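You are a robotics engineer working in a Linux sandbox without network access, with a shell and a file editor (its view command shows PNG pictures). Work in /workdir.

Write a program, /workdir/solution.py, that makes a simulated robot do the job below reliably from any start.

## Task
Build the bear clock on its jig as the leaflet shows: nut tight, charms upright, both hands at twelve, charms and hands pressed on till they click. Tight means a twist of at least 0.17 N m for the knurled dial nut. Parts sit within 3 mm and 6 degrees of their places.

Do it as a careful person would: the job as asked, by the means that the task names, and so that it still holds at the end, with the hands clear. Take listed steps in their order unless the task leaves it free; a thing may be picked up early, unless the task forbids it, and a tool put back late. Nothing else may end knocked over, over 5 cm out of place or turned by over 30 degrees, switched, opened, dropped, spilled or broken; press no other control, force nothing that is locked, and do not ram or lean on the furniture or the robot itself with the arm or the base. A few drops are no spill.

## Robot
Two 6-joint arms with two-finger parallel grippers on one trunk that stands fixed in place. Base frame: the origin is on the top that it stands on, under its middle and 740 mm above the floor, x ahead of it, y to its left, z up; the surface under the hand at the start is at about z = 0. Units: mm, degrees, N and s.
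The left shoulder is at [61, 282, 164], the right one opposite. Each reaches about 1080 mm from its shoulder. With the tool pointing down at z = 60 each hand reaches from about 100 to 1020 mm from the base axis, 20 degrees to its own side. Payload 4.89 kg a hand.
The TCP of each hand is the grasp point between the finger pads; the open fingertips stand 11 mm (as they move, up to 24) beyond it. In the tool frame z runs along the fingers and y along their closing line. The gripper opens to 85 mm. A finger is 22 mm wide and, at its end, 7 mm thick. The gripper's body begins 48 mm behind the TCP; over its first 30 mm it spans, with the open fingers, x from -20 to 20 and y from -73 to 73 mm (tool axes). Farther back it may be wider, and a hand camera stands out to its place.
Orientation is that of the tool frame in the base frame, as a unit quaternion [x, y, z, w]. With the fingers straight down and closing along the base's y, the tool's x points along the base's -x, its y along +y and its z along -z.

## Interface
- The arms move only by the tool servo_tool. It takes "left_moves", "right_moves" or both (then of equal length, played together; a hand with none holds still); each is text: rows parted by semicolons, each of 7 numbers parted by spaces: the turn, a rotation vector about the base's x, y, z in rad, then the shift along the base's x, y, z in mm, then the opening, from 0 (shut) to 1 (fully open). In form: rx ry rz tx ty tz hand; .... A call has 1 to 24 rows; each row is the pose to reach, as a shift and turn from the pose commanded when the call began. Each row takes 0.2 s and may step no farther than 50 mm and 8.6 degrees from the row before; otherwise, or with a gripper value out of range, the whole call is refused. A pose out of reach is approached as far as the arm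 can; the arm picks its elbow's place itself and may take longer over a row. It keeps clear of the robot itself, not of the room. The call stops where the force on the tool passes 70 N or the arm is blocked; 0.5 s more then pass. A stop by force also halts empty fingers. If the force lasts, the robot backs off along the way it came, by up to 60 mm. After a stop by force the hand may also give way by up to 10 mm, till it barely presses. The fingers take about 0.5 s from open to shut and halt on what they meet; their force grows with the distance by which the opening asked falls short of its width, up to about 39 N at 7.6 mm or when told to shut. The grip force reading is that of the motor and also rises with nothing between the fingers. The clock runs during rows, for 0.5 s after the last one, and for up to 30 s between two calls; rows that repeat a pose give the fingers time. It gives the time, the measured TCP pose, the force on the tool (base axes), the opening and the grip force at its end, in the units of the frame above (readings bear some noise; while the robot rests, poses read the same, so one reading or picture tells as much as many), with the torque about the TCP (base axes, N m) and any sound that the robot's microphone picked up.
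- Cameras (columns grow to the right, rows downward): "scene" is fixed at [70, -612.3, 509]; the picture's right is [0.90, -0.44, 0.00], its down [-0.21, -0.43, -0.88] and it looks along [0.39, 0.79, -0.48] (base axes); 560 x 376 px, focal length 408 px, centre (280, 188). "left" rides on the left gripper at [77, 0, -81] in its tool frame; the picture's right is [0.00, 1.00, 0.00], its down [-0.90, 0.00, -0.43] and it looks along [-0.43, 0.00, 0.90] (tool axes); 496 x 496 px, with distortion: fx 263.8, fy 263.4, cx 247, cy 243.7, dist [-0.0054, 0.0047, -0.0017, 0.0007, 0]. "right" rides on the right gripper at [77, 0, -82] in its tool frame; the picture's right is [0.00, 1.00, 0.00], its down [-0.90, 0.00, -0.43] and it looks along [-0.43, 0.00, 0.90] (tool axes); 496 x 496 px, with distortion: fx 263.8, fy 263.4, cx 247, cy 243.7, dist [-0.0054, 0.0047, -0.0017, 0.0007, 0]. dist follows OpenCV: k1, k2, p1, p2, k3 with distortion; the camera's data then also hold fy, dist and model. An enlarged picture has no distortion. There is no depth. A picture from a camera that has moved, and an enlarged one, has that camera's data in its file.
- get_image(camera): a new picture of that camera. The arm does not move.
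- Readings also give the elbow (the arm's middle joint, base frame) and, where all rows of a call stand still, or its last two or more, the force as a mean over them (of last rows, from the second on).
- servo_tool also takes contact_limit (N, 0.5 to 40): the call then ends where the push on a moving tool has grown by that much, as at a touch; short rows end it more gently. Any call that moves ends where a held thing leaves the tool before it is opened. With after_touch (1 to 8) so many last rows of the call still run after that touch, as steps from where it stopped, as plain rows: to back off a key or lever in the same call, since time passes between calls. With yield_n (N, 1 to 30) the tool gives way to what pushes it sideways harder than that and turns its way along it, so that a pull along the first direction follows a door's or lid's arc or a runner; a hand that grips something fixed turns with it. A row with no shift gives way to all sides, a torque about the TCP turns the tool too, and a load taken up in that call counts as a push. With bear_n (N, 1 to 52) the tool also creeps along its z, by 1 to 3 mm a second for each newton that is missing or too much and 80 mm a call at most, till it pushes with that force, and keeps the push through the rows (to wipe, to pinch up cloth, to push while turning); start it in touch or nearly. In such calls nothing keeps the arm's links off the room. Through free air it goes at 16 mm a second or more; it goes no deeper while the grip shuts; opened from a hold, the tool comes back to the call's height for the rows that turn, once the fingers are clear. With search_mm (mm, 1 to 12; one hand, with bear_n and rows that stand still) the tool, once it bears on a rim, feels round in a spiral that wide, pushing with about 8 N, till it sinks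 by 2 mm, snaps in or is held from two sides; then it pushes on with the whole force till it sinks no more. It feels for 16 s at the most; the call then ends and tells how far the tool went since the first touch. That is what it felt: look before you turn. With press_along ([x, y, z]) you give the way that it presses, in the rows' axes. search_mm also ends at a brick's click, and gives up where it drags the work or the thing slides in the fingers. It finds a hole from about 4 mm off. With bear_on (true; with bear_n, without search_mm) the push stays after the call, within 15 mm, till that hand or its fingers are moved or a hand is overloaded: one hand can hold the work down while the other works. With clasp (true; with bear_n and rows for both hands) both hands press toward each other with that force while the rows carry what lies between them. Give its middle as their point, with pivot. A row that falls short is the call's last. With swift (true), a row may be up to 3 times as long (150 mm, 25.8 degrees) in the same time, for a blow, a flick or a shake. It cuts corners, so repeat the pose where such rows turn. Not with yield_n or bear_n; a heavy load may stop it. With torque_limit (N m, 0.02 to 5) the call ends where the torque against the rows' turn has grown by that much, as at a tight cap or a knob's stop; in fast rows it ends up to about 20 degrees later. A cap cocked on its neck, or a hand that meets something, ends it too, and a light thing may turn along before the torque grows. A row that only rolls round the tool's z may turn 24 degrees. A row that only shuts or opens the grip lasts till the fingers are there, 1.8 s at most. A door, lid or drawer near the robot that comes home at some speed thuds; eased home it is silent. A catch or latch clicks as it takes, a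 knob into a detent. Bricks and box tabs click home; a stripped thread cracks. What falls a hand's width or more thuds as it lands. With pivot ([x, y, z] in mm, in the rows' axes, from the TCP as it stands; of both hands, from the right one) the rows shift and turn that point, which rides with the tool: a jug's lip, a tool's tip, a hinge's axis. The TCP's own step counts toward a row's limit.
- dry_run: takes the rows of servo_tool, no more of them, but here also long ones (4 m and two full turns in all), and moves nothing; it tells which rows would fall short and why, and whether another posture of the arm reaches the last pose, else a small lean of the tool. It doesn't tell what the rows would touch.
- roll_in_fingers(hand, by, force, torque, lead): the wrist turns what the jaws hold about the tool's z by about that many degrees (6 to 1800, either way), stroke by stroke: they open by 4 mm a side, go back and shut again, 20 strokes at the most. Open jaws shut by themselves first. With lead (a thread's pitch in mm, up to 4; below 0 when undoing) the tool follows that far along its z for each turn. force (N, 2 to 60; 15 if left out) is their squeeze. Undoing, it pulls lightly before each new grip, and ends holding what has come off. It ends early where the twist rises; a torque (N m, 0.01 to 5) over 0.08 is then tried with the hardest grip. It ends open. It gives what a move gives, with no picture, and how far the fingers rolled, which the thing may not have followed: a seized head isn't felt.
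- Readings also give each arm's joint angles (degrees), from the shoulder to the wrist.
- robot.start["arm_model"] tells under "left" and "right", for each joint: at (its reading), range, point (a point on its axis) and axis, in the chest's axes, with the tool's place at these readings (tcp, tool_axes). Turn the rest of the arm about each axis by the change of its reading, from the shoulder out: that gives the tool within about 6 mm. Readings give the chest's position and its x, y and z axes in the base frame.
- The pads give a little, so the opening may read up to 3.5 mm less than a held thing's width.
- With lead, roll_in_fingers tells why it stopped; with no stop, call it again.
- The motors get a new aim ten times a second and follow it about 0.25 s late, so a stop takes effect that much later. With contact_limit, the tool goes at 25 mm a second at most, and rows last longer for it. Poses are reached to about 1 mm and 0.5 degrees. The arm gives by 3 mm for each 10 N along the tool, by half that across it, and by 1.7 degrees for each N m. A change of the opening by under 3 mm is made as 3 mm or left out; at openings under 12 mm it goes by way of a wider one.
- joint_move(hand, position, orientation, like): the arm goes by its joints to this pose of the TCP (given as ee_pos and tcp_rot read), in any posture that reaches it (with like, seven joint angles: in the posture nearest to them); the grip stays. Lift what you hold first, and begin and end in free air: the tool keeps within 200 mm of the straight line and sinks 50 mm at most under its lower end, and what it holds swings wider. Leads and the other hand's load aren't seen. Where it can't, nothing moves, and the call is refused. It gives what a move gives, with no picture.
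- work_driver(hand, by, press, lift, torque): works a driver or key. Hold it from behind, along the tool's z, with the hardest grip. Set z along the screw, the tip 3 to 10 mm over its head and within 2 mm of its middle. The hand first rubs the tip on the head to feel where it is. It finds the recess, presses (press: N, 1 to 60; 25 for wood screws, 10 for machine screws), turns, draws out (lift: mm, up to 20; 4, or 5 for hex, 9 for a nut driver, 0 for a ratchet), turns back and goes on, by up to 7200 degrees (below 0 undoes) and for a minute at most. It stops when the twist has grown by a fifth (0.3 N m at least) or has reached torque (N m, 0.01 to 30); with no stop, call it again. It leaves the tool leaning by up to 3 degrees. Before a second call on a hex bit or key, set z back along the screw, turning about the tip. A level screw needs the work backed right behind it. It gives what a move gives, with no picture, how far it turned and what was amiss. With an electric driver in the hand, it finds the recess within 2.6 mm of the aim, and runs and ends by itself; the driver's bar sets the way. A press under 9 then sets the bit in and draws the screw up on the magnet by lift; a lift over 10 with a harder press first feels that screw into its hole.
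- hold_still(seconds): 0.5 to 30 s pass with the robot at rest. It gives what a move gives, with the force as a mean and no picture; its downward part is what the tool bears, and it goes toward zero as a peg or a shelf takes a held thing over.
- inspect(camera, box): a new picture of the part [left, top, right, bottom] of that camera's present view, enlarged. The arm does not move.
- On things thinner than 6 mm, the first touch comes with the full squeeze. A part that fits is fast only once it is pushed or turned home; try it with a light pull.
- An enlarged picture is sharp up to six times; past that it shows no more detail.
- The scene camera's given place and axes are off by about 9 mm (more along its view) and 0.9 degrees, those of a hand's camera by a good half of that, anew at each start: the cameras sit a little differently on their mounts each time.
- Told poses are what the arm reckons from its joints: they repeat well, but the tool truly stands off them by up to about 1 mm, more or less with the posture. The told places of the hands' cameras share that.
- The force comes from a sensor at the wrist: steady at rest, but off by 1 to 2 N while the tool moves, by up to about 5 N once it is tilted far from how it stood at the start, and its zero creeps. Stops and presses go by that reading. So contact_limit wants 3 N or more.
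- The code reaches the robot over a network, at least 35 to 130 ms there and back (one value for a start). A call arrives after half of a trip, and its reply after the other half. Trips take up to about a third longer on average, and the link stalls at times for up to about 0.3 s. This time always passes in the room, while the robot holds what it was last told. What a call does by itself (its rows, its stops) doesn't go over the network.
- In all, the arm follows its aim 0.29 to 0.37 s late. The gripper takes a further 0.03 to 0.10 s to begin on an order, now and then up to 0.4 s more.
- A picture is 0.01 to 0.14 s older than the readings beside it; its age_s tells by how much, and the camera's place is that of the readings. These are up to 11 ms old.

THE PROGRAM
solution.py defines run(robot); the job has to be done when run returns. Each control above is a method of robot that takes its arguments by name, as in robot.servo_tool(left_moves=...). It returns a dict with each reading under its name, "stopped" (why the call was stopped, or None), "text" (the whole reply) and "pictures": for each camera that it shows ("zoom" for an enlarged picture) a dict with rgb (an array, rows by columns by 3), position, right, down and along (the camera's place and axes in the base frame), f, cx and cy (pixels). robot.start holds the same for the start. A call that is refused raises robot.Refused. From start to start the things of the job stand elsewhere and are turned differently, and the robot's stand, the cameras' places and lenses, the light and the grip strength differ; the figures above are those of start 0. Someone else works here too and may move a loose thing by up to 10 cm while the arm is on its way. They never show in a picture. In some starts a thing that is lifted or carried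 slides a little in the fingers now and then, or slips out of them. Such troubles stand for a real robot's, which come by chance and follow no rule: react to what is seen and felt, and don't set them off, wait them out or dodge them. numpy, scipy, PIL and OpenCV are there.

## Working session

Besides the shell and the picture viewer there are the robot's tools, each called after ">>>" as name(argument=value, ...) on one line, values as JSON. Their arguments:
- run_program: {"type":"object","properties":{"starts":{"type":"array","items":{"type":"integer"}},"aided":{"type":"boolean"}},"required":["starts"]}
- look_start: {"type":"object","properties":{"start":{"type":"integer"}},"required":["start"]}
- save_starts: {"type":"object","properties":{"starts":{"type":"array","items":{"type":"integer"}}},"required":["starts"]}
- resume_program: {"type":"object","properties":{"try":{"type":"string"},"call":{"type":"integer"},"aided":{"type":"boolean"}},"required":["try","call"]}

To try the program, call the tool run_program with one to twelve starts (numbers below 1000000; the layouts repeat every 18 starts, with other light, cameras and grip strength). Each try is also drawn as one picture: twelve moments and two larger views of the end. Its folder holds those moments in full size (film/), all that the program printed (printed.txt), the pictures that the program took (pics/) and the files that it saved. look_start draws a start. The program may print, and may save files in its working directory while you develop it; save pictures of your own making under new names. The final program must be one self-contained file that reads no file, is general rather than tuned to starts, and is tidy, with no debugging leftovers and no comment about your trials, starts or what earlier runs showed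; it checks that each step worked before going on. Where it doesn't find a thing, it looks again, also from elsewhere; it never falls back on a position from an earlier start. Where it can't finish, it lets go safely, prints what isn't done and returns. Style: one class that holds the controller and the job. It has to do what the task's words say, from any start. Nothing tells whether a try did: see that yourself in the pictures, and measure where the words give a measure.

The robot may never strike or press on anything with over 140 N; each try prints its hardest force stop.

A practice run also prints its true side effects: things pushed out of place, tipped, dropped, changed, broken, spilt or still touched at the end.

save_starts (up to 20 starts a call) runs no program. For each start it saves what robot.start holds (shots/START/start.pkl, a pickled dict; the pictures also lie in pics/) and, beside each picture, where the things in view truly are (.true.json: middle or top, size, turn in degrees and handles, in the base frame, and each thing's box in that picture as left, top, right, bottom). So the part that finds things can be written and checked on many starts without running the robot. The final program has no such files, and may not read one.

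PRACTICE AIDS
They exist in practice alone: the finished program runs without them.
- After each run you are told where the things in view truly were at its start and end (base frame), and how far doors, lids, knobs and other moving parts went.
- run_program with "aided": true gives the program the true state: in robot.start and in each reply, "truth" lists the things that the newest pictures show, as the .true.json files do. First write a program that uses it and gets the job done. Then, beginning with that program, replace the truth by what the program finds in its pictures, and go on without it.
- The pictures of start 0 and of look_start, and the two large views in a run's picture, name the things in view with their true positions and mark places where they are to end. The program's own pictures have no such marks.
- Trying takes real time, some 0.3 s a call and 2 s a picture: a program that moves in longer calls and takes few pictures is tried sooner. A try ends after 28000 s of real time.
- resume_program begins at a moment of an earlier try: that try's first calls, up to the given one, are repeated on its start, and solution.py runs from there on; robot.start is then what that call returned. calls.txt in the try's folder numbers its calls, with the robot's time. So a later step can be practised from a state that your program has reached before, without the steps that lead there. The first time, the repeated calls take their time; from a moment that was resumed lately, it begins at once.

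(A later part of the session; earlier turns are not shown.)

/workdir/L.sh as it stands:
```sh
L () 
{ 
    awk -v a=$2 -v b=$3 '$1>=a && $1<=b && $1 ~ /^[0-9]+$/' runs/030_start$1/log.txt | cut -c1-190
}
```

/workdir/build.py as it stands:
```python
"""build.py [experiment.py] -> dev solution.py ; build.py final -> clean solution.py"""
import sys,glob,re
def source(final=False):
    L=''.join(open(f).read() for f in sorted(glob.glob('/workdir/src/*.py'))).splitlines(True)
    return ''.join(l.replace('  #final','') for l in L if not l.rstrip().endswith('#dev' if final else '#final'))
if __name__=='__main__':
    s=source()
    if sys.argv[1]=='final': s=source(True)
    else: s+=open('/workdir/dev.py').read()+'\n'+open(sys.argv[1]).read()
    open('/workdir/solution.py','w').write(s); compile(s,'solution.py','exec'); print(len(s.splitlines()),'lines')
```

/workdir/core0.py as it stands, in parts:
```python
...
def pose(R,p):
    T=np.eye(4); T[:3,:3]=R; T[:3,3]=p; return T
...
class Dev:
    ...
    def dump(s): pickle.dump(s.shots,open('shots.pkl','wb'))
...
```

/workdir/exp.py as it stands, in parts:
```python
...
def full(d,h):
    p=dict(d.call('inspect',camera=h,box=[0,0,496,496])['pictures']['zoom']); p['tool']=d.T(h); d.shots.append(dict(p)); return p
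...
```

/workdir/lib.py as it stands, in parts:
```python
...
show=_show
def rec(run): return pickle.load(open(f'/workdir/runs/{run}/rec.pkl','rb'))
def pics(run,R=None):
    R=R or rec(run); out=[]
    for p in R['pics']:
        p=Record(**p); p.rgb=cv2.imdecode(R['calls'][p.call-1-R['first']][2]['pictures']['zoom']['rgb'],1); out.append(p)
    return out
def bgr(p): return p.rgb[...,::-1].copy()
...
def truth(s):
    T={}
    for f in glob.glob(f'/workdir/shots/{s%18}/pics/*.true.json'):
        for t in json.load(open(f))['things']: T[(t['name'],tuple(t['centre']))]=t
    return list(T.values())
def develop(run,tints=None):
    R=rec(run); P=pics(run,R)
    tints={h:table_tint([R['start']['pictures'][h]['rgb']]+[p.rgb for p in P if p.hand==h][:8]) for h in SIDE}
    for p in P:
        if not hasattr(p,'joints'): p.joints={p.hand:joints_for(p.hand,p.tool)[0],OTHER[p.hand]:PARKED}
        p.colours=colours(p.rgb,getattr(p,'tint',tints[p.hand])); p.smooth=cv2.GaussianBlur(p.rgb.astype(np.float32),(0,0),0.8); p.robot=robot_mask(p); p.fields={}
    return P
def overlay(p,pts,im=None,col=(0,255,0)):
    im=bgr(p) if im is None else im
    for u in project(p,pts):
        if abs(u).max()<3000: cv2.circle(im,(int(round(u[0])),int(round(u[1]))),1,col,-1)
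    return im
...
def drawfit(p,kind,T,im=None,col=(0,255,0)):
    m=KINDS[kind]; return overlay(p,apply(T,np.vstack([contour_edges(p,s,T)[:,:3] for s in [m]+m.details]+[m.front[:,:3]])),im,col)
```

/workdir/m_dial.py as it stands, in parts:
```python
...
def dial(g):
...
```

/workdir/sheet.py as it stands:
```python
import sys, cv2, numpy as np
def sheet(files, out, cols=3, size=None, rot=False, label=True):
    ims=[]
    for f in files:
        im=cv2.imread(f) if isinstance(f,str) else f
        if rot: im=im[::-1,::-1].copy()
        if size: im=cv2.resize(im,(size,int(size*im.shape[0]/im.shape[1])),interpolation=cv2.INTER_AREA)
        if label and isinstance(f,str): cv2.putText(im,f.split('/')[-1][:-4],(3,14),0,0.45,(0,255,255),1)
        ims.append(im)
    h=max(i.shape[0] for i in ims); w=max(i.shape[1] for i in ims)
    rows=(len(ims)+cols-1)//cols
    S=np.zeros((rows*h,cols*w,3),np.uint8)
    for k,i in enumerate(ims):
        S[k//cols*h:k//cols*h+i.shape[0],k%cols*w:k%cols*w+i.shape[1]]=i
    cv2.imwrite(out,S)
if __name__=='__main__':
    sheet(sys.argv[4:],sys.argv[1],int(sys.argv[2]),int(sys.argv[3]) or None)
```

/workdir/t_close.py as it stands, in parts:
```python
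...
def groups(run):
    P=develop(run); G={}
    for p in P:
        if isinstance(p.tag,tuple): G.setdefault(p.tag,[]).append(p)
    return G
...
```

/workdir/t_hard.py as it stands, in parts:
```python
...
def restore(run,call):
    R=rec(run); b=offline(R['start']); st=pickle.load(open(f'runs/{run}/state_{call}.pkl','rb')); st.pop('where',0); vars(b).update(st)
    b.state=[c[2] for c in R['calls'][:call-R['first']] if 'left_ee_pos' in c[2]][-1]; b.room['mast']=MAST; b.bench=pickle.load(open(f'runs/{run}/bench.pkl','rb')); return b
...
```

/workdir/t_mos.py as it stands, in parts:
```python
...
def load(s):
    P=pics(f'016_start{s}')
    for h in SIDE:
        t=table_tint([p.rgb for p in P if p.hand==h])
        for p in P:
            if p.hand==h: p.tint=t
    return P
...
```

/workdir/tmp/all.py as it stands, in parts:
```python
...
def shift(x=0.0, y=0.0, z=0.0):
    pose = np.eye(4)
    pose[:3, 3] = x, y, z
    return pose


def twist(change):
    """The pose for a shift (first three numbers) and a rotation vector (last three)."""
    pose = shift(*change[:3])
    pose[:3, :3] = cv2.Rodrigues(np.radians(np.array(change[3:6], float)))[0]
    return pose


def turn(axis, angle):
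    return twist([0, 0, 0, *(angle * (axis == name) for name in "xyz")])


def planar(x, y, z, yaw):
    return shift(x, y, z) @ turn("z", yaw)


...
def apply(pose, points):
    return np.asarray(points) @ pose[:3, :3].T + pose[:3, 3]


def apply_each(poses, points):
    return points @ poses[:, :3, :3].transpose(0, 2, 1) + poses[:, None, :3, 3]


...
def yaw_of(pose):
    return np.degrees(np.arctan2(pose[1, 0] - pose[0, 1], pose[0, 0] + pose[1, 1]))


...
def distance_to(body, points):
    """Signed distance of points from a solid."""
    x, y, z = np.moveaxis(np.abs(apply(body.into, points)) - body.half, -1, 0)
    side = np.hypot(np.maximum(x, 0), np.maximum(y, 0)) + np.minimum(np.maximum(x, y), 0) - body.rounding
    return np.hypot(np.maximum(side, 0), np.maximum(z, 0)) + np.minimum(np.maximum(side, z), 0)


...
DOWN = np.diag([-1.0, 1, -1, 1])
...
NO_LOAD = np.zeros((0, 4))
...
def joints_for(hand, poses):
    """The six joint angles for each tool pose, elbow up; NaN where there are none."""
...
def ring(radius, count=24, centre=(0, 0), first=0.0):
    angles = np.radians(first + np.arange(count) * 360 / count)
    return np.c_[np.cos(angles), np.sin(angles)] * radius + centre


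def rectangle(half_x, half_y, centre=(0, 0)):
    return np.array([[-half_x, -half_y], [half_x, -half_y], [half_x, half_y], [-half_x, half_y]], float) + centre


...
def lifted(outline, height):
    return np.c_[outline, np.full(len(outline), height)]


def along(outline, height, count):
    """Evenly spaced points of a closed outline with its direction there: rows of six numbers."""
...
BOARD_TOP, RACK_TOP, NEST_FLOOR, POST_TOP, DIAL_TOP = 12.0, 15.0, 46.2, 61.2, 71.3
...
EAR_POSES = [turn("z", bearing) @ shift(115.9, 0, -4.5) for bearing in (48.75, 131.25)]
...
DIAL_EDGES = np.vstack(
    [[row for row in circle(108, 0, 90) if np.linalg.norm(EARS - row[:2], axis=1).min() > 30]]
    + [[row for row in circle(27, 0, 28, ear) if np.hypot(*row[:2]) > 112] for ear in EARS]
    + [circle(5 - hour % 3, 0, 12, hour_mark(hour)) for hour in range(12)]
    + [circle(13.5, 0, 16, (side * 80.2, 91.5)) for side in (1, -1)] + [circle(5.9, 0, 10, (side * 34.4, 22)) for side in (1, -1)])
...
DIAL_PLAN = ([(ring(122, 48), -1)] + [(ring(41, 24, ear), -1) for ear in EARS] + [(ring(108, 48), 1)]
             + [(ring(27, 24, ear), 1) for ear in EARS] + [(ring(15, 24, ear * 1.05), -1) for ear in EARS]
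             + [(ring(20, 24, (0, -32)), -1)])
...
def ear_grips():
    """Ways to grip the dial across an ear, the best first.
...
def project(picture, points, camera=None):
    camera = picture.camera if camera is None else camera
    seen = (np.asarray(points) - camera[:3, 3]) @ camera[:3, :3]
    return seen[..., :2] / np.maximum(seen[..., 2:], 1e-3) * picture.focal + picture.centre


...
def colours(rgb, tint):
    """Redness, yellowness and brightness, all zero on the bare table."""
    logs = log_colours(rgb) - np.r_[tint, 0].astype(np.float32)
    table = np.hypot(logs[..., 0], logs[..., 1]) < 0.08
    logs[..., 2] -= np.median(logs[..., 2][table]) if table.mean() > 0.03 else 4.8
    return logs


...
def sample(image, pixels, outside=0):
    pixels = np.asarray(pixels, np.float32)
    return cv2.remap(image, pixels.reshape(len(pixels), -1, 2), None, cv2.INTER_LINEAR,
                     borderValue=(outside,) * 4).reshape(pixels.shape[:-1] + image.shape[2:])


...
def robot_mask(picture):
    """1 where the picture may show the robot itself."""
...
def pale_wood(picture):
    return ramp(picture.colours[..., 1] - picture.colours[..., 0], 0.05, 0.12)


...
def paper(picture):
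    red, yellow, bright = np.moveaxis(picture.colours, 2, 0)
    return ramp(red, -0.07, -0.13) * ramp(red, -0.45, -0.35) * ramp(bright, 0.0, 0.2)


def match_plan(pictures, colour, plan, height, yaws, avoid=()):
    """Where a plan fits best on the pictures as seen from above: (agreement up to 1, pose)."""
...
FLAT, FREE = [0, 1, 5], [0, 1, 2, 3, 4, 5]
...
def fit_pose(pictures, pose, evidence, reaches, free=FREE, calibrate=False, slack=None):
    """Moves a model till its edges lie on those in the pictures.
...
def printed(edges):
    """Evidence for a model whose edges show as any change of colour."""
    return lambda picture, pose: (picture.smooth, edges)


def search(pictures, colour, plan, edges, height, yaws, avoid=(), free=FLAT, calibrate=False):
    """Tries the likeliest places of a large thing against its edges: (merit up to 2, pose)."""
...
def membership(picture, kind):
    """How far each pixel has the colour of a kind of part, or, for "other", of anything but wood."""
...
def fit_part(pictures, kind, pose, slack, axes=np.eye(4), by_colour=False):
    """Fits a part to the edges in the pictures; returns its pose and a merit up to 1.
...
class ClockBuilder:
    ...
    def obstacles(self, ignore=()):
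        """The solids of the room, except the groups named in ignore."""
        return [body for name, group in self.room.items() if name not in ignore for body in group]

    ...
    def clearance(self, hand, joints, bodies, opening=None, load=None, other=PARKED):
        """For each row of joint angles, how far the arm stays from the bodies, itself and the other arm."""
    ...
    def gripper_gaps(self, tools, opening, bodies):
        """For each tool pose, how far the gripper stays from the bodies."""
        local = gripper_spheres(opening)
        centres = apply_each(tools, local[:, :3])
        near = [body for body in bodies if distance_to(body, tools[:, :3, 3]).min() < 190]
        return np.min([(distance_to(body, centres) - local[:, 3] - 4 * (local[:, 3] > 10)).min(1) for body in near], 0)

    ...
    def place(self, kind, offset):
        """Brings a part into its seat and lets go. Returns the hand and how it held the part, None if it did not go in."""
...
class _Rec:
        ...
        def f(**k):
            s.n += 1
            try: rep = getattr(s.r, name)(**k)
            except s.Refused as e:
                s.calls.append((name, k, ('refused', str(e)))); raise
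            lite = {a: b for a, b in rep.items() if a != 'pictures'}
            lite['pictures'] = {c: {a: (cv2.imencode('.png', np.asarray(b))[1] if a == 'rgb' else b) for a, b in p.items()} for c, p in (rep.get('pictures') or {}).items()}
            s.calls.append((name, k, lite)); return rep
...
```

```bash
cd /workdir; export OMP_NUM_THREADS=1; python3 - <<'E'
import pickle
R=pickle.load(open('/workdir/runs/030_start67/rec.pkl','rb'))
for i in range(374,380):
    n,a,r=R['calls'][i]
    if 'left_ee_pos' in r: print(i+1,n,r['left_ee_pos'],r['left_joint angles'],r['left_elbow'],r['stopped'])
print(R['calls'][377][2]['text'][-700:])
E
. ./L.sh; L 67 365 440 | head -30; python3 - <<'E'
from lib import *
for run in ('030_start56','030_start67','030_start68'):
  R=rec(run); st=sorted(glob.glob(f'runs/{run}/state_*.pkl'))[0]; jig=pickle.load(open(st,'rb'))['jig']; print(run,show(jig))
  Q=np.array([[i+1]+r['left_joint angles'] for i,(n,a,r) in enumerate(R['calls']) if isinstance(r,dict) and 'left_ee_pos' in r and i>250])
  print(Q[Q[:,1]<-40][:,:3].round().astype(int).tolist()[:30])
E
```

```text
375 servo_tool [472.8, 532.7, 28.9] [-55.8, 12.6, 0.0, 135.4, 127.3, 53.5, 57.4] [118.2, 492.9, 579.1] stopped in row 8 (left hand): the force on the tool changed by as much as was asked; the commanded pose now lies on the row's line, as far along as the tool got
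376 servo_tool [472.8, 532.7, 28.8] [-55.8, 12.6, 0.0, 135.4, 127.3, 53.5, 57.4] [118.2, 492.9, 579.1] None
377 servo_tool [459.6, 555.1, 67.5] [-58.9, 6.7, 0.0, 132.4, 116.6, 55.2, 53.6] [92.0, 459.0, 586.0] None
378 servo_tool [433.4, 603.8, 72.8] [-65.4, 7.1, 0.0, 129.6, 111.0, 57.8, 47.4] [88.1, 465.1, 586.0] stopped in row 3 (left hand): the arm was blocked (upper arm on something outside); the commanded pose is now the measured one
379 servo_tool [462.1, 630.5, 73.6] [-58.9, 17.1, 0.0, 113.9, 98.7, 65.3, 33.9] [130.9, 523.1, 570.0] None
380 hold_still [462.0, 630.5, 73.6] [-58.9, 17.1, 0.0, 113.9, 98.8, 65.3, 33.9] [130.9, 523.1, 570.0] None
: [-74.1, -254.4, 637.2]
right_tcp_rot: [0.708, -0.707, 0.001, 0.003]
right_ft_force: [0.4, 0.0, 0.3]
right_torque: [0.01, 0.09, 0.01]
right_gripper_width: 38.1
right_grip_force: 0.1
right_joint angles: [89.6, -21.9, 0.0, 56.8, 34.6, 89.7, -0.5]
right_elbow: [51.9, -578.1, 558.1]
left joints allow a turn about the tool's z of: [220.0, -120.0]
the left upper arm leant on something, up to 46 N
chest position: [-0.0, -0.2, 164.0]
chest axes: [[1.0, 0.0, 0.0001], [0.0, 1.0, 0.0002], [-0.0001, -0.0002, 1.0]]
hardest press of base, trunk or arm so far: 32 N
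stops so far: 1
stopped in row 3 (left hand): the arm was blocked (upper arm on something outside); the commanded pose is now the measured one
 365  746.2 standoff 0.81 (358.6 205.4 2.6 yaw 83.1 tilt 42.5) [-0.23  0.06  0.  ]
 367  749.4 down [-0.24 -0.58  0.06] False
 368  750.8 shut 25.2 26.1
 371  753.5 held 0.79 0.79 [0.09 0.2  1.1 ] [ 0.12 -1.05 -0.32]
 373  763.0 set down [480.   519.11   0.  ] short 0 lean 41.05 drop 0.0
 378  771.3 MOVE FAILED left stopped in row 3 (left hand): the arm was blocked (upper arm on something outside); the commanded pose is now the measured one 16.56 0.85  turn about the tool's 
 384  778.8 examined heart [483.78 521.33  11.97] 2 0.8 ('(480.5 518.6 0.9 yaw -48.0 tilt 0.0)', np.float64(0.9))
 384  778.8 grip left True cost -18.93 dir 126 pitch 0.0 own 0.9
 388  785.0 standoff 0.9 (480.7 518.6 0.0 yaw -48.2 tilt 0.0) [0.23 0.03 0.  ]
 390  788.3 down [ 0.23  0.1  -0.08] False
 391  789.6 shut 25.9 26.79
 395  794.9 held 0.94 0.94 [ 0.07 -0.54  0.32] [0.   0.   0.95]
 396  794.9 base 0.98 (305.1 359.5 71.4 yaw -87.8 tilt 0.0)
 399  802.1 pushed 22 [ 0.1  -0.45 -0.4 ] ['snap'] False
 403  806.1 base 0.98 (305.1 359.4 71.4 yaw -87.8 tilt 0.0)
 404  806.1 seated heart 0.83 (0.0 0.0 0.3 yaw -3.8 tilt 0.0)
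 404  806.1 TURN HOME
 407  810.4 down [ 0.16 -0.06 -0.34] False
 408  811.7 shut 25.9 25.2
 413  817.2 base 0.99 (305.2 359.4 71.4 yaw -87.8 tilt 0.0)
 414  817.2 seated heart 0.86 (0.0 -0.1 0.3 yaw -3.6 tilt 0.0)
 414  817.2 TURN HOME
 417  821.6 down [0.18 0.22 0.29] False
 418  823.2 shut 25.9 25.2
 423  828.8 base 0.98 (305.0 359.4 71.4 yaw -87.7 tilt 0.0)
 424  828.8 seated heart 0.89 (0.0 0.0 0.3 yaw -3.7 tilt 0.0)
 424  828.8 TURN HOME
 427  833.6 down [-0.07 -0.31 -0.47] False
 428  835.0 shut 25.9 25.2
 433  840.5 base 0.98 (304.9 359.4 71.6 yaw -87.7 tilt 0.0)
030_start56 (304.9 358.8 0.0 yaw -90.1 tilt 0.0)
[[368, -40, -38], [369, -40, -38], [372, -40, -37], [373, -40, -37], [378, -103, -9], [379, -103, -9], [385, -70, -22], [386, -70, -22], [388, -69, -19], [389, -69, -17], [390, -69, -17], [391, -69, -23], [392, -69, -23], [420, -50, 8], [421, -50, 8]]
030_start67 (305.1 359.1 0.0 yaw -90.1 tilt 0.0)
[[373, -56, 6], [374, -56, 12], [375, -56, 13], [376, -56, 13], [377, -59, 7], [378, -65, 7], [379, -59, 17], [380, -59, 17], [536, -42, -36], [537, -42, -36], [540, -42, -34], [541, -43, -33], [542, -42, -32], [543, -42, -37], [544, -42, -37]]
030_start68 (306.0 259.7 0.0 yaw -89.8 tilt 0.0)
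[]
```

```bash
cd /workdir; export OMP_NUM_THREADS=1; python3 - <<'E'
import pickle,glob,os,re
for d in sorted(glob.glob('/workdir/runs/0*_start*')):
    if not os.path.exists(d+'/rec.pkl'): continue
    R=pickle.load(open(d+'/rec.pkl','rb')); last='0'
    for i,c in enumerate(R['calls']):
        r=c[2]
        if isinstance(r,dict):
            t=r.get('text',''); m=re.search(r'so far: (\d+) N',t); l=re.findall(r'[^\n]*(?:leant|touched|brushed|knock)[^\n]*',t)
            if l or (m and m.group(1)!=last): print(os.path.basename(d),i+1+R.get('first',0),r.get('left_joint angles'),l,m and m.group(1))
            if m: last=m.group(1)
E
grep -i -A6 "side effect" runs/030_start67/*.txt | head -20; ls runs/030_start67 runs/030_start67/film | head -50
```

```text
023_start8 113 [-86.1, -55.7, 0.0, 132.1, 76.8, 90.1, -37.7] ['the left upper arm leant on something, up to 7 N'] None
023_start8 114 [-85.3, -50.2, 0.0, 117.6, 66.8, 90.5, -37.9] ['the left upper arm leant on something, up to 6 N'] None
030_start56 389 [-68.7, -16.6, 0.0, 152.4, 116.4, 85.7, 11.7] ['the left upper arm leant on something, up to 4 N'] None
030_start56 391 [-69.2, -22.6, 0.0, 146.1, 103.9, 85.9, 11.2] ['the left upper arm leant on something, up to 5 N'] None
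030_start62 117 [-85.3, -55.2, 0.0, 132.1, 77.0, 90.3, -37.4] ['the left upper arm leant on something, up to 8 N'] None
030_start62 118 [-86.4, -51.0, 0.0, 117.8, 66.7, 89.8, -39.3] ['the left upper arm leant on something, up to 5 N'] None
030_start62 131 [-133.4, 17.5, 0.0, 85.8, 50.1, 84.7, 4.1] ['the left upper arm leant on something, up to 4 N'] None
030_start67 378 [-65.4, 7.1, 0.0, 129.6, 111.0, 57.8, 47.4] ['the left upper arm leant on something, up to 46 N'] 32
030_start67 379 [-58.9, 17.1, 0.0, 113.9, 98.7, 65.3, 33.9] ['the left upper arm leant on something, up to 49 N'] 46
runs/030_start67:
bench.pkl
calls.txt
film
film.png
log.txt
pics
printed.txt
rec.pkl
solution.py
state_150.pkl
state_208.pkl
state_239.pkl
state_268.pkl
state_323.pkl
state_355.pkl
state_442.pkl
state_493.pkl
state_520.pkl
state_546.pkl
state_55.pkl
state_575.pkl
state_608.pkl
state_638.pkl
state_667.pkl
state_705.pkl
state_98.pkl

runs/030_start67/film:
00_0s.png
01_39s.png
02_80s.png
03_121s.png
04_168s.png
05_234s.png
06_448s.png
07_631s.png
08_863s.png
09_1008s.png
10_1183s.png
11_1325s.png
```

```bash
cd /workdir; export OMP_NUM_THREADS=1; python3 - <<'E'
from lib import *
for s in range(18):
    T=truth(s); j=[t for t in T if 'jig' in t['name']]; d=[t for t in T if 'bear dial' in t['name']]
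    if not j: print(s,'no jig',{t['name'] for t in T}); continue
    J=np.array(j[0]['centre'][:2]); out=[]; n=0; seen=set()
    for t in T:
        if any(k in t['name'] for k in('pegged','hand','nut','movement')):
            c=np.array(t['centre'][:2]); key=tuple((c/5).round())
            if key in seen: continue
            seen.add(key); n+=1; r=np.abs(c-J).max()-112; dl=np.linalg.norm(c-[60,420]); dr=np.linalg.norm(c-[60,-420])
            if r<35 or dl<200 or (c[1]>J[1]+20 and dr>850): out.append('%s(%d,%d|b%d L%d R%d)'%(t['name'].split()[-1],*c,r,dl,dr))
    print(s,J.round().astype(int),'dial',np.round(d[0]['centre']).astype(int) if d else '',n,' '.join(out))
E
```

```text
0 no jig {'bear dial', 'pegged bear', 'pegged star', 'hour hand', 'clock movement', 'pegged heart', 'knurled dial nut'}
1 no jig {'bear dial', 'pegged bear', 'pegged star', 'hour hand', 'clock movement', 'pegged heart', 'knurled dial nut'}
2 no jig {'bear dial', 'pegged bear', 'pegged star', 'hour hand', 'clock movement', 'pegged heart', 'knurled dial nut'}
3 no jig {'bear dial', 'pegged bear', 'pegged star', 'hour hand', 'clock movement', 'pegged heart', 'knurled dial nut'}
4 no jig {'bear dial', 'minute hand', 'pegged bear', 'pegged star', 'hour hand', 'thumb nut', 'clock movement', 'leaflet', 'pegged heart', 'knurled dial nut'}
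5 no jig {'bear dial', 'minute hand', 'pegged bear', 'pegged star', 'hour hand', 'thumb nut', 'wooden block', 'clock movement', 'pegged heart', 'knurled dial nut'}
6 no jig {'bear dial', 'pegged bear', 'pegged star', 'hour hand', 'clock movement', 'pegged heart', 'knurled dial nut'}
7 no jig {'bear dial', 'minute hand', 'pegged bear', 'pegged star', 'crank', 'wooden block', 'clock movement', 'leaflet', 'pegged heart', 'knurled dial nut'}
8 no jig {'bear dial', 'pegged bear', 'pegged star', 'hour hand', 'clock movement', 'pegged heart', 'knurled dial nut'}
9 no jig {'bear dial', 'pegged bear', 'pegged star', 'hour hand', 'clock movement', 'pegged heart', 'knurled dial nut'}
10 no jig {'bear dial', 'pegged bear', 'pegged star', 'hour hand', 'clock movement', 'pegged heart', 'knurled dial nut'}
11 no jig {'bear dial', 'pegged bear', 'pegged star', 'hour hand', 'clock movement', 'pegged heart', 'knurled dial nut'}
12 no jig {'bear dial', 'pegged bear', 'pegged star', 'hour hand', 'clock movement', 'pegged heart', 'knurled dial nut'}
13 no jig {'bear dial', 'pegged bear', 'pegged star', 'hour hand', 'clock movement', 'pegged heart', 'knurled dial nut'}
14 no jig {'bear dial', 'pegged bear', 'pegged star', 'hour hand', 'clock movement', 'pegged heart', 'knurled dial nut'}
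15 no jig {'bear dial', 'pegged bear', 'pegged star', 'hour hand', 'clock movement', 'pegged heart', 'knurled dial nut'}
16 no jig {'bear dial', 'minute hand', 'pegged bear', 'pegged star', 'hour hand', 'clock movement', 'pegged heart', 'knurled dial nut'}
17 no jig {'bear dial', 'pegged bear', 'pegged star', 'hour hand', 'clock movement', 'pegged heart', 'knurled dial nut'}
```

```bash
cd /workdir; export OMP_NUM_THREADS=1; cat t_lay.py | head -30; python3 - <<'E'
from lib import *
done=set()
for d in sorted(glob.glob('runs/0[123]*_start*'),reverse=True):
    s=int(d.split('start')[1]); F=sorted(glob.glob(d+'/state_*.pkl'),key=lambda f:int(re.findall(r'state_(\d+)',f)[0]) if (re:=__import__('re')) else 0) if 0 else glob.glob(d+'/state_*.pkl')
    F=[f for f in F if f.split('_')[-1][:-4].isdigit()]
    if not F or s%18 in done: continue
    st=pickle.load(open(min(F,key=lambda f:int(f.split('_')[-1][:-4])),'rb'))
    if st.get('done') or st.get('jig') is None or 'hints' not in st: continue
    done.add(s%18); J=st['jig'][:2,3]; out=[]
    for k,H in st['hints'].items():
        for h in H:
            c=h.place[:2]; r=np.abs(c-J).max()-112; dl=np.linalg.norm(c-[60,420]); dr=np.linalg.norm(c-[60,-420])
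            if h.votes>1 and r>-5 and (r<25 or dl<190 or (c[1]>J[1]+20 and dr>880 and J[1]<500)): out.append('%s(%d,%d|b%d L%d R%d)'%(k,*c,r,dl,dr))
    print('%2d'%(s%18),d[5:8],J.round().astype(int),'dial',st['dial'][:3,3].round().astype(int),' '.join(out))
E
```

```text
from lib import *
# plan view of every layout from the true places
ims=[]
for s in range(18):
    T=truth(s); im=np.full((330,560,3),255,np.uint8)
    def P(x,y): return int(420-y*.36), int(270-x*.36)
    for h in SHOULDER.values(): cv2.circle(im,P(*h[:2]),int(77*.36),(0,0,0),1)
    for t in T:
        n=t['name']; c=t['centre']; sz=t['size']
        col={'pegged bear':(0,60,150),'pegged heart':(200,0,255),'pegged star':(255,100,0)}.get(n,(90,90,90))
        pts=np.array([P(*p[:2]) for p in apply(planar(c[0],c[1],0,t['yaw']),lifted(rectangle(sz[0]/2,sz[1]/2),0))])
        cv2.polylines(im,[pts],True,col,1)
        if t.get('tilt',0)>10: cv2.putText(im,str(int(t['tilt'])),P(*c[:2]),0,.35,col)
    cv2.putText(im,str(s),(5,20),0,.7,(0,0,0)); ims.append(im)
for k in (0,1): cv2.imwrite('tmp/lay%d.png'%k,np.vstack([np.hstack(ims[9*k+3*r:9*k+3*r+3]) for r in range(3)]))
17 030 [304 360] dial [302 596  70] heart(181,334|b9 L148 R764) star(431,261|b16 L404 R776)
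16 030 [304 261] dial [400 558  70] heart(336,125|b23 L403 R611) heart(266,130|b17 L355 R588)
15 030 [256 309] dial [209 562  70] movement(452,407|b85 L393 R915) heart(234,179|b17 L296 R624)
14 030 [306 260] dial [266 541  70] heart(257,131|b15 L349 R586)
13 030 [305 359] dial [301 652  70] movement(492,421|b75 L432 R946) heart(183,284|b9 L183 R714) star(418,237|b10 L402 R748)
11 030 [305 359] dial [388 640  70] bear(307,229|b17 L312 R695) star(436,337|b19 L384 R846)
10 030 [304 360] dial [346 693  70] heart(205,230|b17 L238 R666) heart(426,346|b10 L374 R849)
 9 030 [304 359] dial [242 605  69] 
 8 030 [305 358] dial [275 613  52] heart(435,330|b18 L385 R838) heart(297,235|b11 L301 R697)
 7 030 [254 710] dial [ 145 1026   70] bear(180,462|b135 L127 R890) bear(180,407|b190 L121 R835) heart(109,524|b73 L115 R945) heart(30,537|b111 L121 R958)
 4 030 [305 361] dial [229 640  70] star(172,341|b20 L136 R770)
 2 030 [305 359] dial [337 636  70] heart(257,512|b41 L217 R953) star(172,255|b20 L199 R684)
 6 024 [254 811] dial [ 315 1053   70] bear(153,677|b21 L273 R1101) bear(85,581|b117 L163 R1001) bear(134,508|b190 L115 R931)
 5 024 [255 308] dial [379 504  69] heart(384,248|b17 L366 R743) star(229,489|b68 L183 R924)
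 3 024 [306 161] dial [499 450  11] heart(428,150|b10 L456 R679)
12 024 [304 359] dial [310 621  70] heart(238,226|b20 L263 R670) heart(437,277|b22 L404 R792)
 1 024 [306 260] dial [267 532  70] bear(299,127|b20 L377 R597) star(429,134|b13 L466 R666)
 0 024 [306 260] dial [259 581  70] star(438,258|b20 L411 R777)
```

```bash
cd /workdir; export OMP_NUM_THREADS=1; ls runs/030_start62/state*; python3 - <<'E'
from t_hard import *
b=restore('030_start62',max(int(f.split('_')[-1][:-4]) for f in glob.glob('runs/030_start62/state*')))
print(show(b.dial),b.dial[:3,2].round(2),b.block is not None and show(b.block),[apply(b.dial@e,[0,0,0]).round() for e in EAR_POSES],b.calibrated)
seat=planar(*b.jig[:2,3],DIAL_TOP,yaw_of(b.jig))
bodies=b.obstacles(("clutter","dial")); rs=b.obstacles(("clutter","dial","jig","spindle"))
for g in ear_grips():
    tool=shift(z=2.5*g.hinged)@b.dial@g.pose; h='left'
    J=joints_for(h,[tool,tool@shift(z=-40)])
    print(show(g.pose@DOWN),J[0].round(),b.clearance(h,J,bodies,80,NO_LOAD).round(),{n:round(b.gripper_gaps(tool[None],80,G+b.room['table'][:0] or G)[0]) for n,G in b.room.items() if n in('table','jig','block') and min(distance_to(x,tool[:3,3]) for x in G)<190},b.clearance(h,joints_for(h,seat@g.pose),rs,70,NO_LOAD).round())
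E
```

```text
runs/030_start62/state_54.pkl
runs/030_start62/state_95.pkl
(275.1 613.2 51.9 yaw -83.7 tilt 19.9) [0.33 0.09 0.94] (189.4 544.5 0.0 yaw 15.7 tilt 0.0) [array([364., 545.,  22.]), array([346., 697.,  15.])] {'left', 'right'}
(79.5 90.6 0.5 yaw 48.8 tilt 25.0) [-27.  17. 125. 109. 116. -58.] [-3. 28.] {'table': -3, 'jig': 19, 'block': 79} [53.]
(-79.5 90.6 0.5 yaw 131.2 tilt 25.0) [-55.  28. 107.  94. 104.   0.] [-7. 22.] {'table': -7, 'block': 140} [53.]
(79.5 90.6 0.5 yaw -131.2 tilt 25.0) [-27.  17. 125. 109. 116. 122.] [-3. 28.] {'table': -3, 'jig': 19, 'block': 79} [53.]
(-79.5 90.6 0.5 yaw -48.8 tilt 25.0) [ -55.   28.  107.   94.  104. -180.] [-inf -inf] {'table': -7, 'block': 140} [-inf]
(77.4 88.3 2.3 yaw 48.8 tilt 12.0) [-33.  11. 130. 116. 107. -66.] [ 0. 35.] {'table': 0, 'jig': 24, 'block': 78} [56.]
(-77.4 88.3 2.3 yaw 131.2 tilt 12.0) [-55.  20. 117. 109. 104.  -3.] [-4. 30.] {'table': -4, 'block': 126} [56.]
(77.4 88.3 2.3 yaw -131.3 tilt 12.0) [-33.  11. 130. 116. 107. 114.] [ 0. 35.] {'table': 0, 'jig': 24, 'block': 78} [56.]
(-77.4 88.3 2.3 yaw -48.8 tilt 12.0) [-55.  20. 117. 109. 104. 177.] [-inf -inf] {'table': -4, 'block': 139} [56.]
(75.5 86.1 3.5 yaw 48.8 tilt 0.0) [-40.   6. 134. 121.  98. -74.] [ 3. 41.] {'table': 3, 'jig': 29, 'block': 76} [59.]
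(-75.5 86.1 3.5 yaw 131.2 tilt 0.0) [-55.  14. 126. 124. 103.  -6.] [-1. 36.] {'table': -1, 'block': 101} [59.]
(75.5 86.1 3.5 yaw -131.3 tilt 0.0) [-40.   6. 134. 121.  98. 106.] [ 3. 41.] {'table': 3, 'jig': 29, 'block': 76} [59.]
(-75.5 86.1 3.5 yaw -48.8 tilt 0.0) [-55.  14. 126. 124. 103. 174.] [-inf -inf] {'table': -1, 'block': 138} [59.]
(78.8 89.8 11.2 yaw 48.8 tilt 0.0) [-39.   5. 133. 119.  98. -73.] [12. 50.] {'table': 12, 'jig': 33, 'block': 83} [67.]
(-78.8 89.8 11.2 yaw 131.2 tilt 0.0) [-55.  14. 124. 123. 103.  -6.] [ 7. 42.] {'table': 7, 'block': 111} [67.]
(78.8 89.8 11.2 yaw -131.3 tilt 0.0) [-39.   5. 133. 119.  98. 107.] [12. 50.] {'table': 12, 'jig': 33, 'block': 83} [67.]
(-78.8 89.8 11.2 yaw -48.8 tilt 0.0) [-55.  14. 124. 123. 103. 174.] [-inf -inf] {'table': 7, 'block': 145} [67.]
```

```bash
cd /workdir; export OMP_NUM_THREADS=1; . ./L.sh; L 67 55 98 | head -12; grep -c "seated.*False" runs/030*/log.txt | grep -v ":0"; cat > t_mov.py <<'E'
from t_hard import *
import re
ims=[]
HANGER=np.vstack([row for row in along(rectangle(10.2,11.7,(0,37.7)),4,80) if row[1]>30])
for d in sorted(glob.glob('runs/030*')+glob.glob('runs/024*')):
    run=d[5:]; L=[l for l in open(d+'/log.txt') if 'examined movement' in l and "'(" in l]
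    if not L: continue
    c=int(L[0].split()[0]); v=re.search(r"'\((\S+) (\S+) (\S+) yaw (\S+)",L[0]).groups(); T=planar(*map(float,v))
    R=rec(run); P=[p for p in pics(run,R) if p.call<=c][-2:]
    for p in P: p.colours=colours(p.rgb,p.tint); p.smooth=cv2.GaussianBlur(p.rgb.astype(np.float32),(0,0),0.8); p.robot=robot_mask(p); p.fields={}
    F=[fit_part(P,'movement',T@turn('z',90*k),(3,3,3,.01,.01,5)) for k in range(4)]
    print(run,[round(float(f[1]),2) for f in F],[round(float(fit_pose(P,f[0],printed(HANGER),[1],FLAT,slack=[0.05]*6)[1]),2) for f in F])
    if run=='030_start67': ims+=[drawfit(p,'movement',T) for p in P]
sheet(ims,'tmp/a.png',2,400)
E
python3 t_mov.py
```

```text
  55   95.7 calibrated right 0.69 (304.6 358.9 0.0 yaw -90.1 tilt 0.0) [-0.56 -2.39 -2.05]
  55   95.7 ===== movement
  64  116.0 examined movement [507.06 420.36  10.49] 2 0.69 ('(505.0 420.2 -0.5 yaw -23.8 tilt 0.0)', np.float64(-0.5))
  64  116.0 grip left True cost 4.75 dir 90 pitch 0.0 own 0.0
  68  122.2 standoff 0.53 (504.5 419.8 -0.0 yaw -23.8 tilt 0.0) [-0.48 -0.44 -0.  ]
  70  125.5 down [ 0.18  0.02 -0.42] False
  71  127.6 shut 56.0 56.0
  75  133.1 held 0.58 0.58 [-0.08 -0.51 -0.22] [-0.   -0.   -0.95]
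  76  133.1 base 0.73 (305.1 359.4 -0.4 yaw -90.1 tilt 0.0)
  82  141.8 pushed 7 [ 0.65 -0.12  6.21] [] False
  86  145.4 held 0.61 0.61 [-0.1  -0.06 -0.25] [-0.   -0.   -0.07]
  87  145.4 base 0.75 (305.1 359.2 -0.2 yaw -90.1 tilt 0.1)
024_start0 [0.66, 0.62, 0.63, 0.59] [0.65, 0.0, 0.0, 0.0]
024_start1 [0.76, 0.66, 0.61, 0.65] [0.54, 0.0, 0.0, 0.0]
024_start17 [0.39, 0.34, 0.33, 0.31] [0.55, 0.0, 0.14, 0.0]
024_start3 [0.72, 0.7, 0.67, 0.68] [0.48, 0.0, 0.0, 0.0]
024_start5 [0.75, 0.68, 0.71, 0.71] [0.34, 0.0, 0.0, 0.0]
024_start6 [0.73, 0.65, 0.69, 0.66] [0.44, 0.0, 0.0, 0.0]
024_start7 [0.79, 0.68, 0.67, 0.67] [0.56, 0.0, 0.0, 0.11]
030_start56 [0.73, 0.69, 0.75, 0.69] [0.67, 0.0, 0.07, 0.0]
030_start58 [0.74, 0.71, 0.67, 0.68] [0.56, 0.0, 0.0, 0.0]
030_start61 [0.77, 0.67, 0.67, 0.66] [0.63, 0.1, 0.09, 0.0]
030_start62 [0.69, 0.62, 0.6, 0.61] [0.56, 0.0, 0.0, 0.0]
030_start63 [0.75, 0.66, 0.66, 0.68] [0.58, 0.0, 0.0, 0.0]
030_start64 [0.79, 0.7, 0.68, 0.71] [0.55, 0.0, 0.0, 0.0]
030_start65 [0.76, 0.69, 0.68, 0.67] [0.69, 0.0, 0.0, 0.0]
030_start67 [0.69, 0.7, 0.67, 0.7] [0.0, 0.61, 0.0, 0.0]
030_start68 [0.68, 0.59, 0.6, 0.61] [0.57, 0.0, 0.0, 0.0]
030_start69 [0.77, 0.69, 0.67, 0.71] [0.61, 0.0, 0.0, 0.0]
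030_start70 [0.75, 0.71, 0.74, 0.71] [0.64, 0.0, 0.0, 0.07]
030_start71 [0.68, 0.64, 0.63, 0.62] [0.57, 0.0, 0.09, 0.0]
```

View /workdir/tmp/a.png

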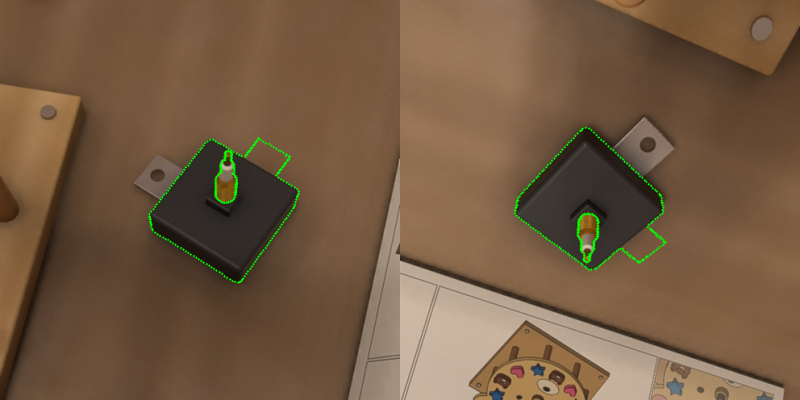

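```bash
cd /workdir; export OMP_NUM_THREADS=1; cp -r src tmp/src_030; python3 - <<'E'
from t_hard import *
P=[p for p in develop('030_start62') if 126<p.call<149]
pickle.dump(P,open('tmp/d62.pkl','wb'))
for h in (69,40,9):
    avoid=[]
    for k in range(3):
        t=time.time(); s,T=match_plan(P,pale_wood,DIAL_PLAN,h,range(0,360,6),avoid); avoid.append((T,120)); print(h,round(s,2),show(T),round(time.time()-t,1))
ims=[]
for p in (P[0],P[1],P[-1]):
    r,y,b=np.moveaxis(p.colours,2,0)
    ims+=[bgr(p),np.dstack([paper(p),pale_wood(p),membership(p,'heart')]).clip(0,1).__mul__(255).astype(np.uint8)]
sheet(ims,'tmp/a.png',6,260)
for d in sorted(glob.glob('runs/030*')):
    st=pickle.load(open(min(glob.glob(d+'/state*'),key=lambda f:int(f.split('_')[-1][:-4])),'rb')); J=st['jig'][:2,3]
    print(d[-2:],[(k[:4],*(h.place[:2]-J).round().astype(int).tolist(),h.votes) for k,H in st['hints'].items() for h in H if np.abs(h.place[:2]-J).max()<112 or h.place[1]>J[1]+80])
E
```

```text
69 0.44 (196.0 264.0 0.0 yaw -90.0 tilt 0.0) 0.4
69 0.44 (308.0 72.0 0.0 yaw -168.0 tilt 0.0) 0.4
69 0.25 (312.0 368.0 0.0 yaw 24.0 tilt 0.0) 0.4
40 0.53 (188.0 264.0 0.0 yaw -90.0 tilt 0.0) 0.4
40 0.47 (296.0 72.0 0.0 yaw -168.0 tilt 0.0) 0.4
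40 0.25 (312.0 392.0 0.0 yaw 36.0 tilt 0.0) 0.4
9 0.51 (176.0 264.0 0.0 yaw -102.0 tilt 0.0) 0.4
9 0.49 (284.0 60.0 0.0 yaw -168.0 tilt 0.0) 0.4
9 0.24 (348.0 356.0 0.0 yaw -96.0 tilt 0.0) 0.4
56 [('hear', -48, 154, 2)]
58 []
61 []
62 []
63 []
64 []
65 []
67 []
68 []
69 [('move', 197, 98, 2)]
70 []
71 []
```

View /workdir/tmp/a.png

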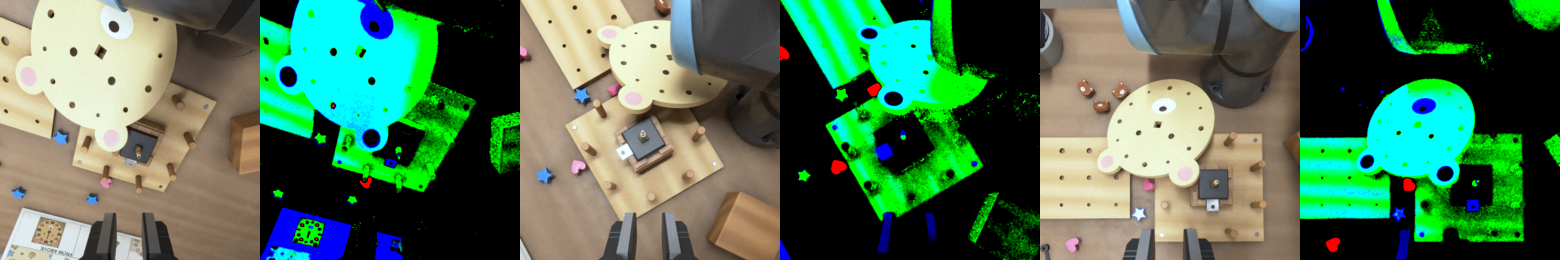

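```bash
cd /workdir; export OMP_NUM_THREADS=1; python3 - <<'E'
from t_hard import *
P=pickle.load(open('tmp/d62.pkl','rb'))
for G in (P,P[:2]):
  for h in (69,40,9):
    s,T=match_plan(G,pale_wood,DIAL_PLAN,h,range(0,360,6)); t=time.time(); out=[]
    for lean,n in ((0,1),(18,6),(35,10)):
        for az in np.arange(n)*360/n:
            g=shift(*T[:2,3],h)@turn('z',az)@turn('x',lean)@turn('z',yaw_of(T)-az)
            p,a,_=fit_pose(G,g,printed(DIAL_EDGES),[20,14,9,6,4,3,2],FREE); out.append((round(a,2),lean,az,show(p)))
    print(h,show(T),round(time.time()-t,1),sorted(out)[::-1][:3])
E
```

```text
69 (196.0 264.0 0.0 yaw -90.0 tilt 0.0) 1.3 [(np.float64(0.18), 0, np.float64(0.0), '(193.5 268.0 53.1 yaw -88.1 tilt 14.7)'), (np.float64(0.16), 18, np.float64(240.0), '(200.3 267.1 83.1 yaw -93.2 tilt 18.8)'), (np.float64(0.16), 18, np.float64(180.0), '(192.6 268.9 59.0 yaw -89.7 tilt 19.6)')]
40 (188.0 264.0 0.0 yaw -90.0 tilt 0.0) 1.3 [(np.float64(0.19), 18, np.float64(300.0), '(188.8 255.9 46.1 yaw -85.7 tilt 19.1)'), (np.float64(0.16), 35, np.float64(144.0), '(193.3 272.2 62.0 yaw -90.5 tilt 38.8)'), (np.float64(0.15), 35, np.float64(72.0), '(187.4 261.2 28.7 yaw -94.8 tilt 36.7)')]
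9 (176.0 264.0 0.0 yaw -102.0 tilt 0.0) 1.3 [(np.float64(0.2), 35, np.float64(324.0), '(178.8 260.3 23.4 yaw -105.1 tilt 23.6)'), (np.float64(0.19), 18, np.float64(240.0), '(185.7 259.7 30.3 yaw -102.4 tilt 14.1)'), (np.float64(0.17), 18, np.float64(300.0), '(179.9 260.4 21.3 yaw -102.5 tilt 12.9)')]
69 (196.0 272.0 0.0 yaw -12.0 tilt 0.0) 0.4 [(np.float64(0.2), 35, np.float64(216.0), '(194.5 282.6 97.0 yaw -13.2 tilt 45.1)'), (np.float64(0.2), 18, np.float64(300.0), '(193.6 274.5 72.8 yaw -11.6 tilt 23.4)'), (np.float64(0.18), 35, np.float64(324.0), '(193.3 272.4 65.6 yaw -16.0 tilt 27.9)')]
40 (192.0 264.0 0.0 yaw -90.0 tilt 0.0) 0.4 [(np.float64(0.18), 35, np.float64(216.0), '(190.6 273.4 54.7 yaw -92.0 tilt 32.0)'), (np.float64(0.17), 35, np.float64(144.0), '(194.7 273.8 61.8 yaw -90.6 tilt 35.1)'), (np.float64(0.17), 35, np.float64(108.0), '(192.5 258.0 44.1 yaw -94.6 tilt 31.1)')]
9 (288.0 132.0 0.0 yaw -96.0 tilt 0.0) 0.3 [(np.float64(0.18), 35, np.float64(108.0), '(282.9 131.7 18.6 yaw -92.7 tilt 33.7)'), (np.float64(0.15), 35, np.float64(252.0), '(287.9 124.9 4.9 yaw -93.8 tilt 51.0)'), (np.float64(0.14), 35, np.float64(72.0), '(291.2 120.5 1.2 yaw -95.9 tilt 36.7)')]
```

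```bash
cd /workdir; export OMP_NUM_THREADS=1; cat > t_cem.py <<'E'
from t_hard import *
RIM=DIAL_EDGES[:np.argmax(np.hypot(*DIAL_EDGES[:,:2].T)<100)]
OUT=lambda d:RIM[:,:3]+d*np.cross(RIM[:,3:],[0,0,1])
PRINT=lifted(np.vstack([ring(9,8,(80.2,91.5)),ring(9,8,(-80.2,91.5)),ring(1,8)*[21,16]+[0,-32]]),0)
HALO=lifted(np.vstack([ring(19,8,(79,90)),ring(19,8,(-79,90)),ring(1,8)*[36,31]+[0,-32]]),0)
SH=[(OUT(-5)[::2],1),(OUT(9)[::2],-1),(PRINT,-1),(HALO,1)]
def lean_dial(pictures,pose,random):
    points=np.vstack([p for p,_ in SH]); weights=np.concatenate([np.full(len(p),s/len(p)) for p,s in SH])
    fields=[cv2.blur((2*pale_wood(p)-1).astype(np.float32)*(1-p.robot),(5,5)) for p in pictures]
    best=np.zeros((1,6))
    for spread in 0.68**np.arange(8):
        ch=best[random.integers(len(best),size=500)]+spread*random.normal(0,[10,10,25,20,20,8],(500,6))
        poses=np.array([pose@twist(c) for c in ch]); pts=apply_each(poses,points)
        sc=sum(sample(f,project(p,pts))@weights for p,f in zip(pictures,fields))
        best=ch[np.argsort(-sc)[:12]]
    return pose@twist(best[0]),sc.max()
if __name__=='__main__':
  P=pickle.load(open('tmp/d62.pkl','rb')); rnd=np.random.default_rng(0); ims=[]
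  for G in (P,P[:2]):
    for h in (69,40,9):
        s,T=match_plan(G,pale_wood,DIAL_PLAN,h,range(0,360,6)); t=time.time()
        g,sc=lean_dial(G,shift(z=h)@T,rnd); p,a,_=fit_pose(G,g,printed(DIAL_EDGES),[9,6,4,3,2],FREE)
        print(h,show(T),round(time.time()-t,1),show(g),round(sc,2),show(p),round(a,2))
        if h==40: ims+=[overlay(q,apply(p,DIAL_EDGES[:,:3]),overlay(q,apply(g,np.vstack([PRINT,HALO])),None,(255,0,0))) for q in (P[0],P[-1])]
  sheet(ims,'tmp/a.png',4,400)
E
python3 t_cem.py
```

```text
69 (196.0 264.0 0.0 yaw -90.0 tilt 0.0) 0.2 (188.6 254.8 51.1 yaw -103.9 tilt 20.1) 9.46 (187.8 254.6 49.2 yaw -104.0 tilt 21.5) 0.82
40 (188.0 264.0 0.0 yaw -90.0 tilt 0.0) 0.2 (189.7 255.9 49.3 yaw -104.5 tilt 20.8) 9.53 (187.8 254.6 49.2 yaw -104.0 tilt 21.5) 0.82
9 (176.0 264.0 0.0 yaw -102.0 tilt 0.0) 0.2 (189.2 255.1 49.9 yaw -104.3 tilt 20.5) 9.53 (187.8 254.6 49.2 yaw -104.0 tilt 21.5) 0.82
69 (196.0 272.0 0.0 yaw -12.0 tilt 0.0) 0.1 (191.1 253.9 45.6 yaw -20.4 tilt 21.8) 3.16 (188.6 255.6 46.9 yaw -21.7 tilt 22.3) 0.29
40 (192.0 264.0 0.0 yaw -90.0 tilt 0.0) 0.1 (191.9 255.8 32.0 yaw -84.8 tilt 22.7) 2.21 (189.9 255.9 45.5 yaw -85.1 tilt 19.3) 0.2
9 (288.0 132.0 0.0 yaw -96.0 tilt 0.0) 0.1 (292.2 142.4 -5.1 yaw -104.6 tilt 49.3) 1.58 (295.0 140.0 -8.6 yaw -105.8 tilt 50.4) 0.14
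```

View /workdir/tmp/a.png

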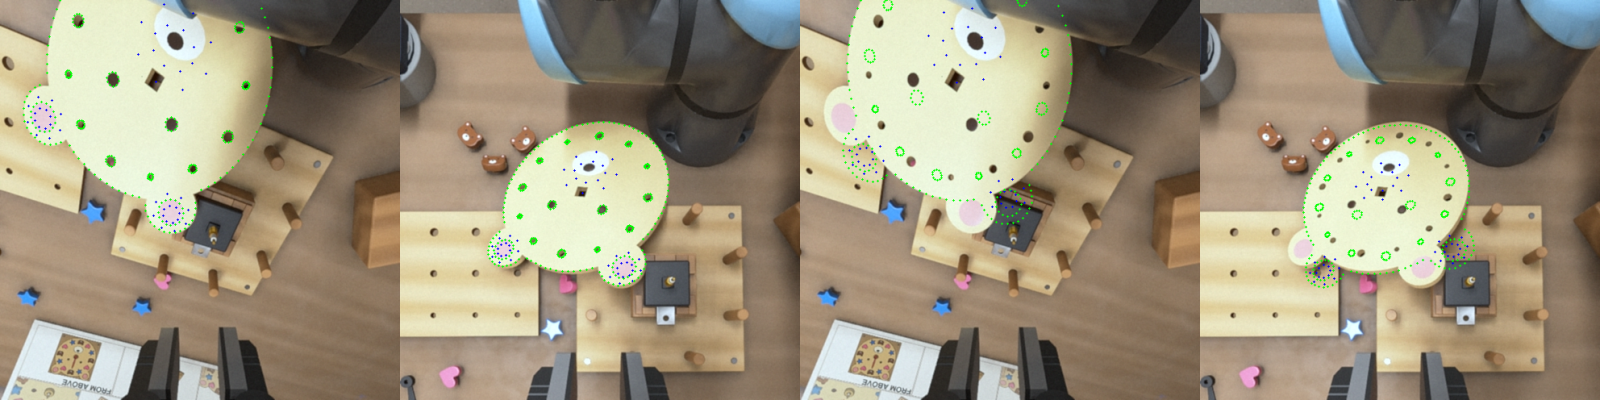

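```bash
cd /workdir; export OMP_NUM_THREADS=1; python3 - <<'E'
from t_hard import *
P=pickle.load(open('tmp/d62.pkl','rb'))
from t_cem import lean_dial
s,T=match_plan(P,pale_wood,DIAL_PLAN,40,range(0,360,6)); g,_=lean_dial(P,shift(z=40)@T,np.random.default_rng(0)); T=fit_pose(P,g,printed(DIAL_EDGES),[9,6,4,3,2,1])[0]
p=P[-1]; xs=np.arange(-50,51,1.); ys=np.arange(-90,0,1.)
G=np.stack([*np.meshgrid(xs,ys),np.zeros((len(ys),len(xs)))],2); v=sample(pale_wood(p).astype(np.float32),project(p,apply(T,G)))<.5
n,lab,st,c=cv2.connectedComponentsWithStats(v.astype(np.uint8)); k=1+np.argmax(st[1:,4]); print(st[k],c[k]+[-50,-90])
E
cat ed.py
```

```text
[  26   28   50   38 1453] [  0.24 -43.24]
def sub(f,a,b):
    f='/workdir/src/'+f if '/' not in f and f[1]=='_' and f[0] in 'abcdefgh' and not __import__('os').path.exists('/workdir/'+f) else f
    s=open(f).read(); assert s.count(a)==1,(f,a,s.count(a)); open(f,'w').write(s.replace(a,b))
```

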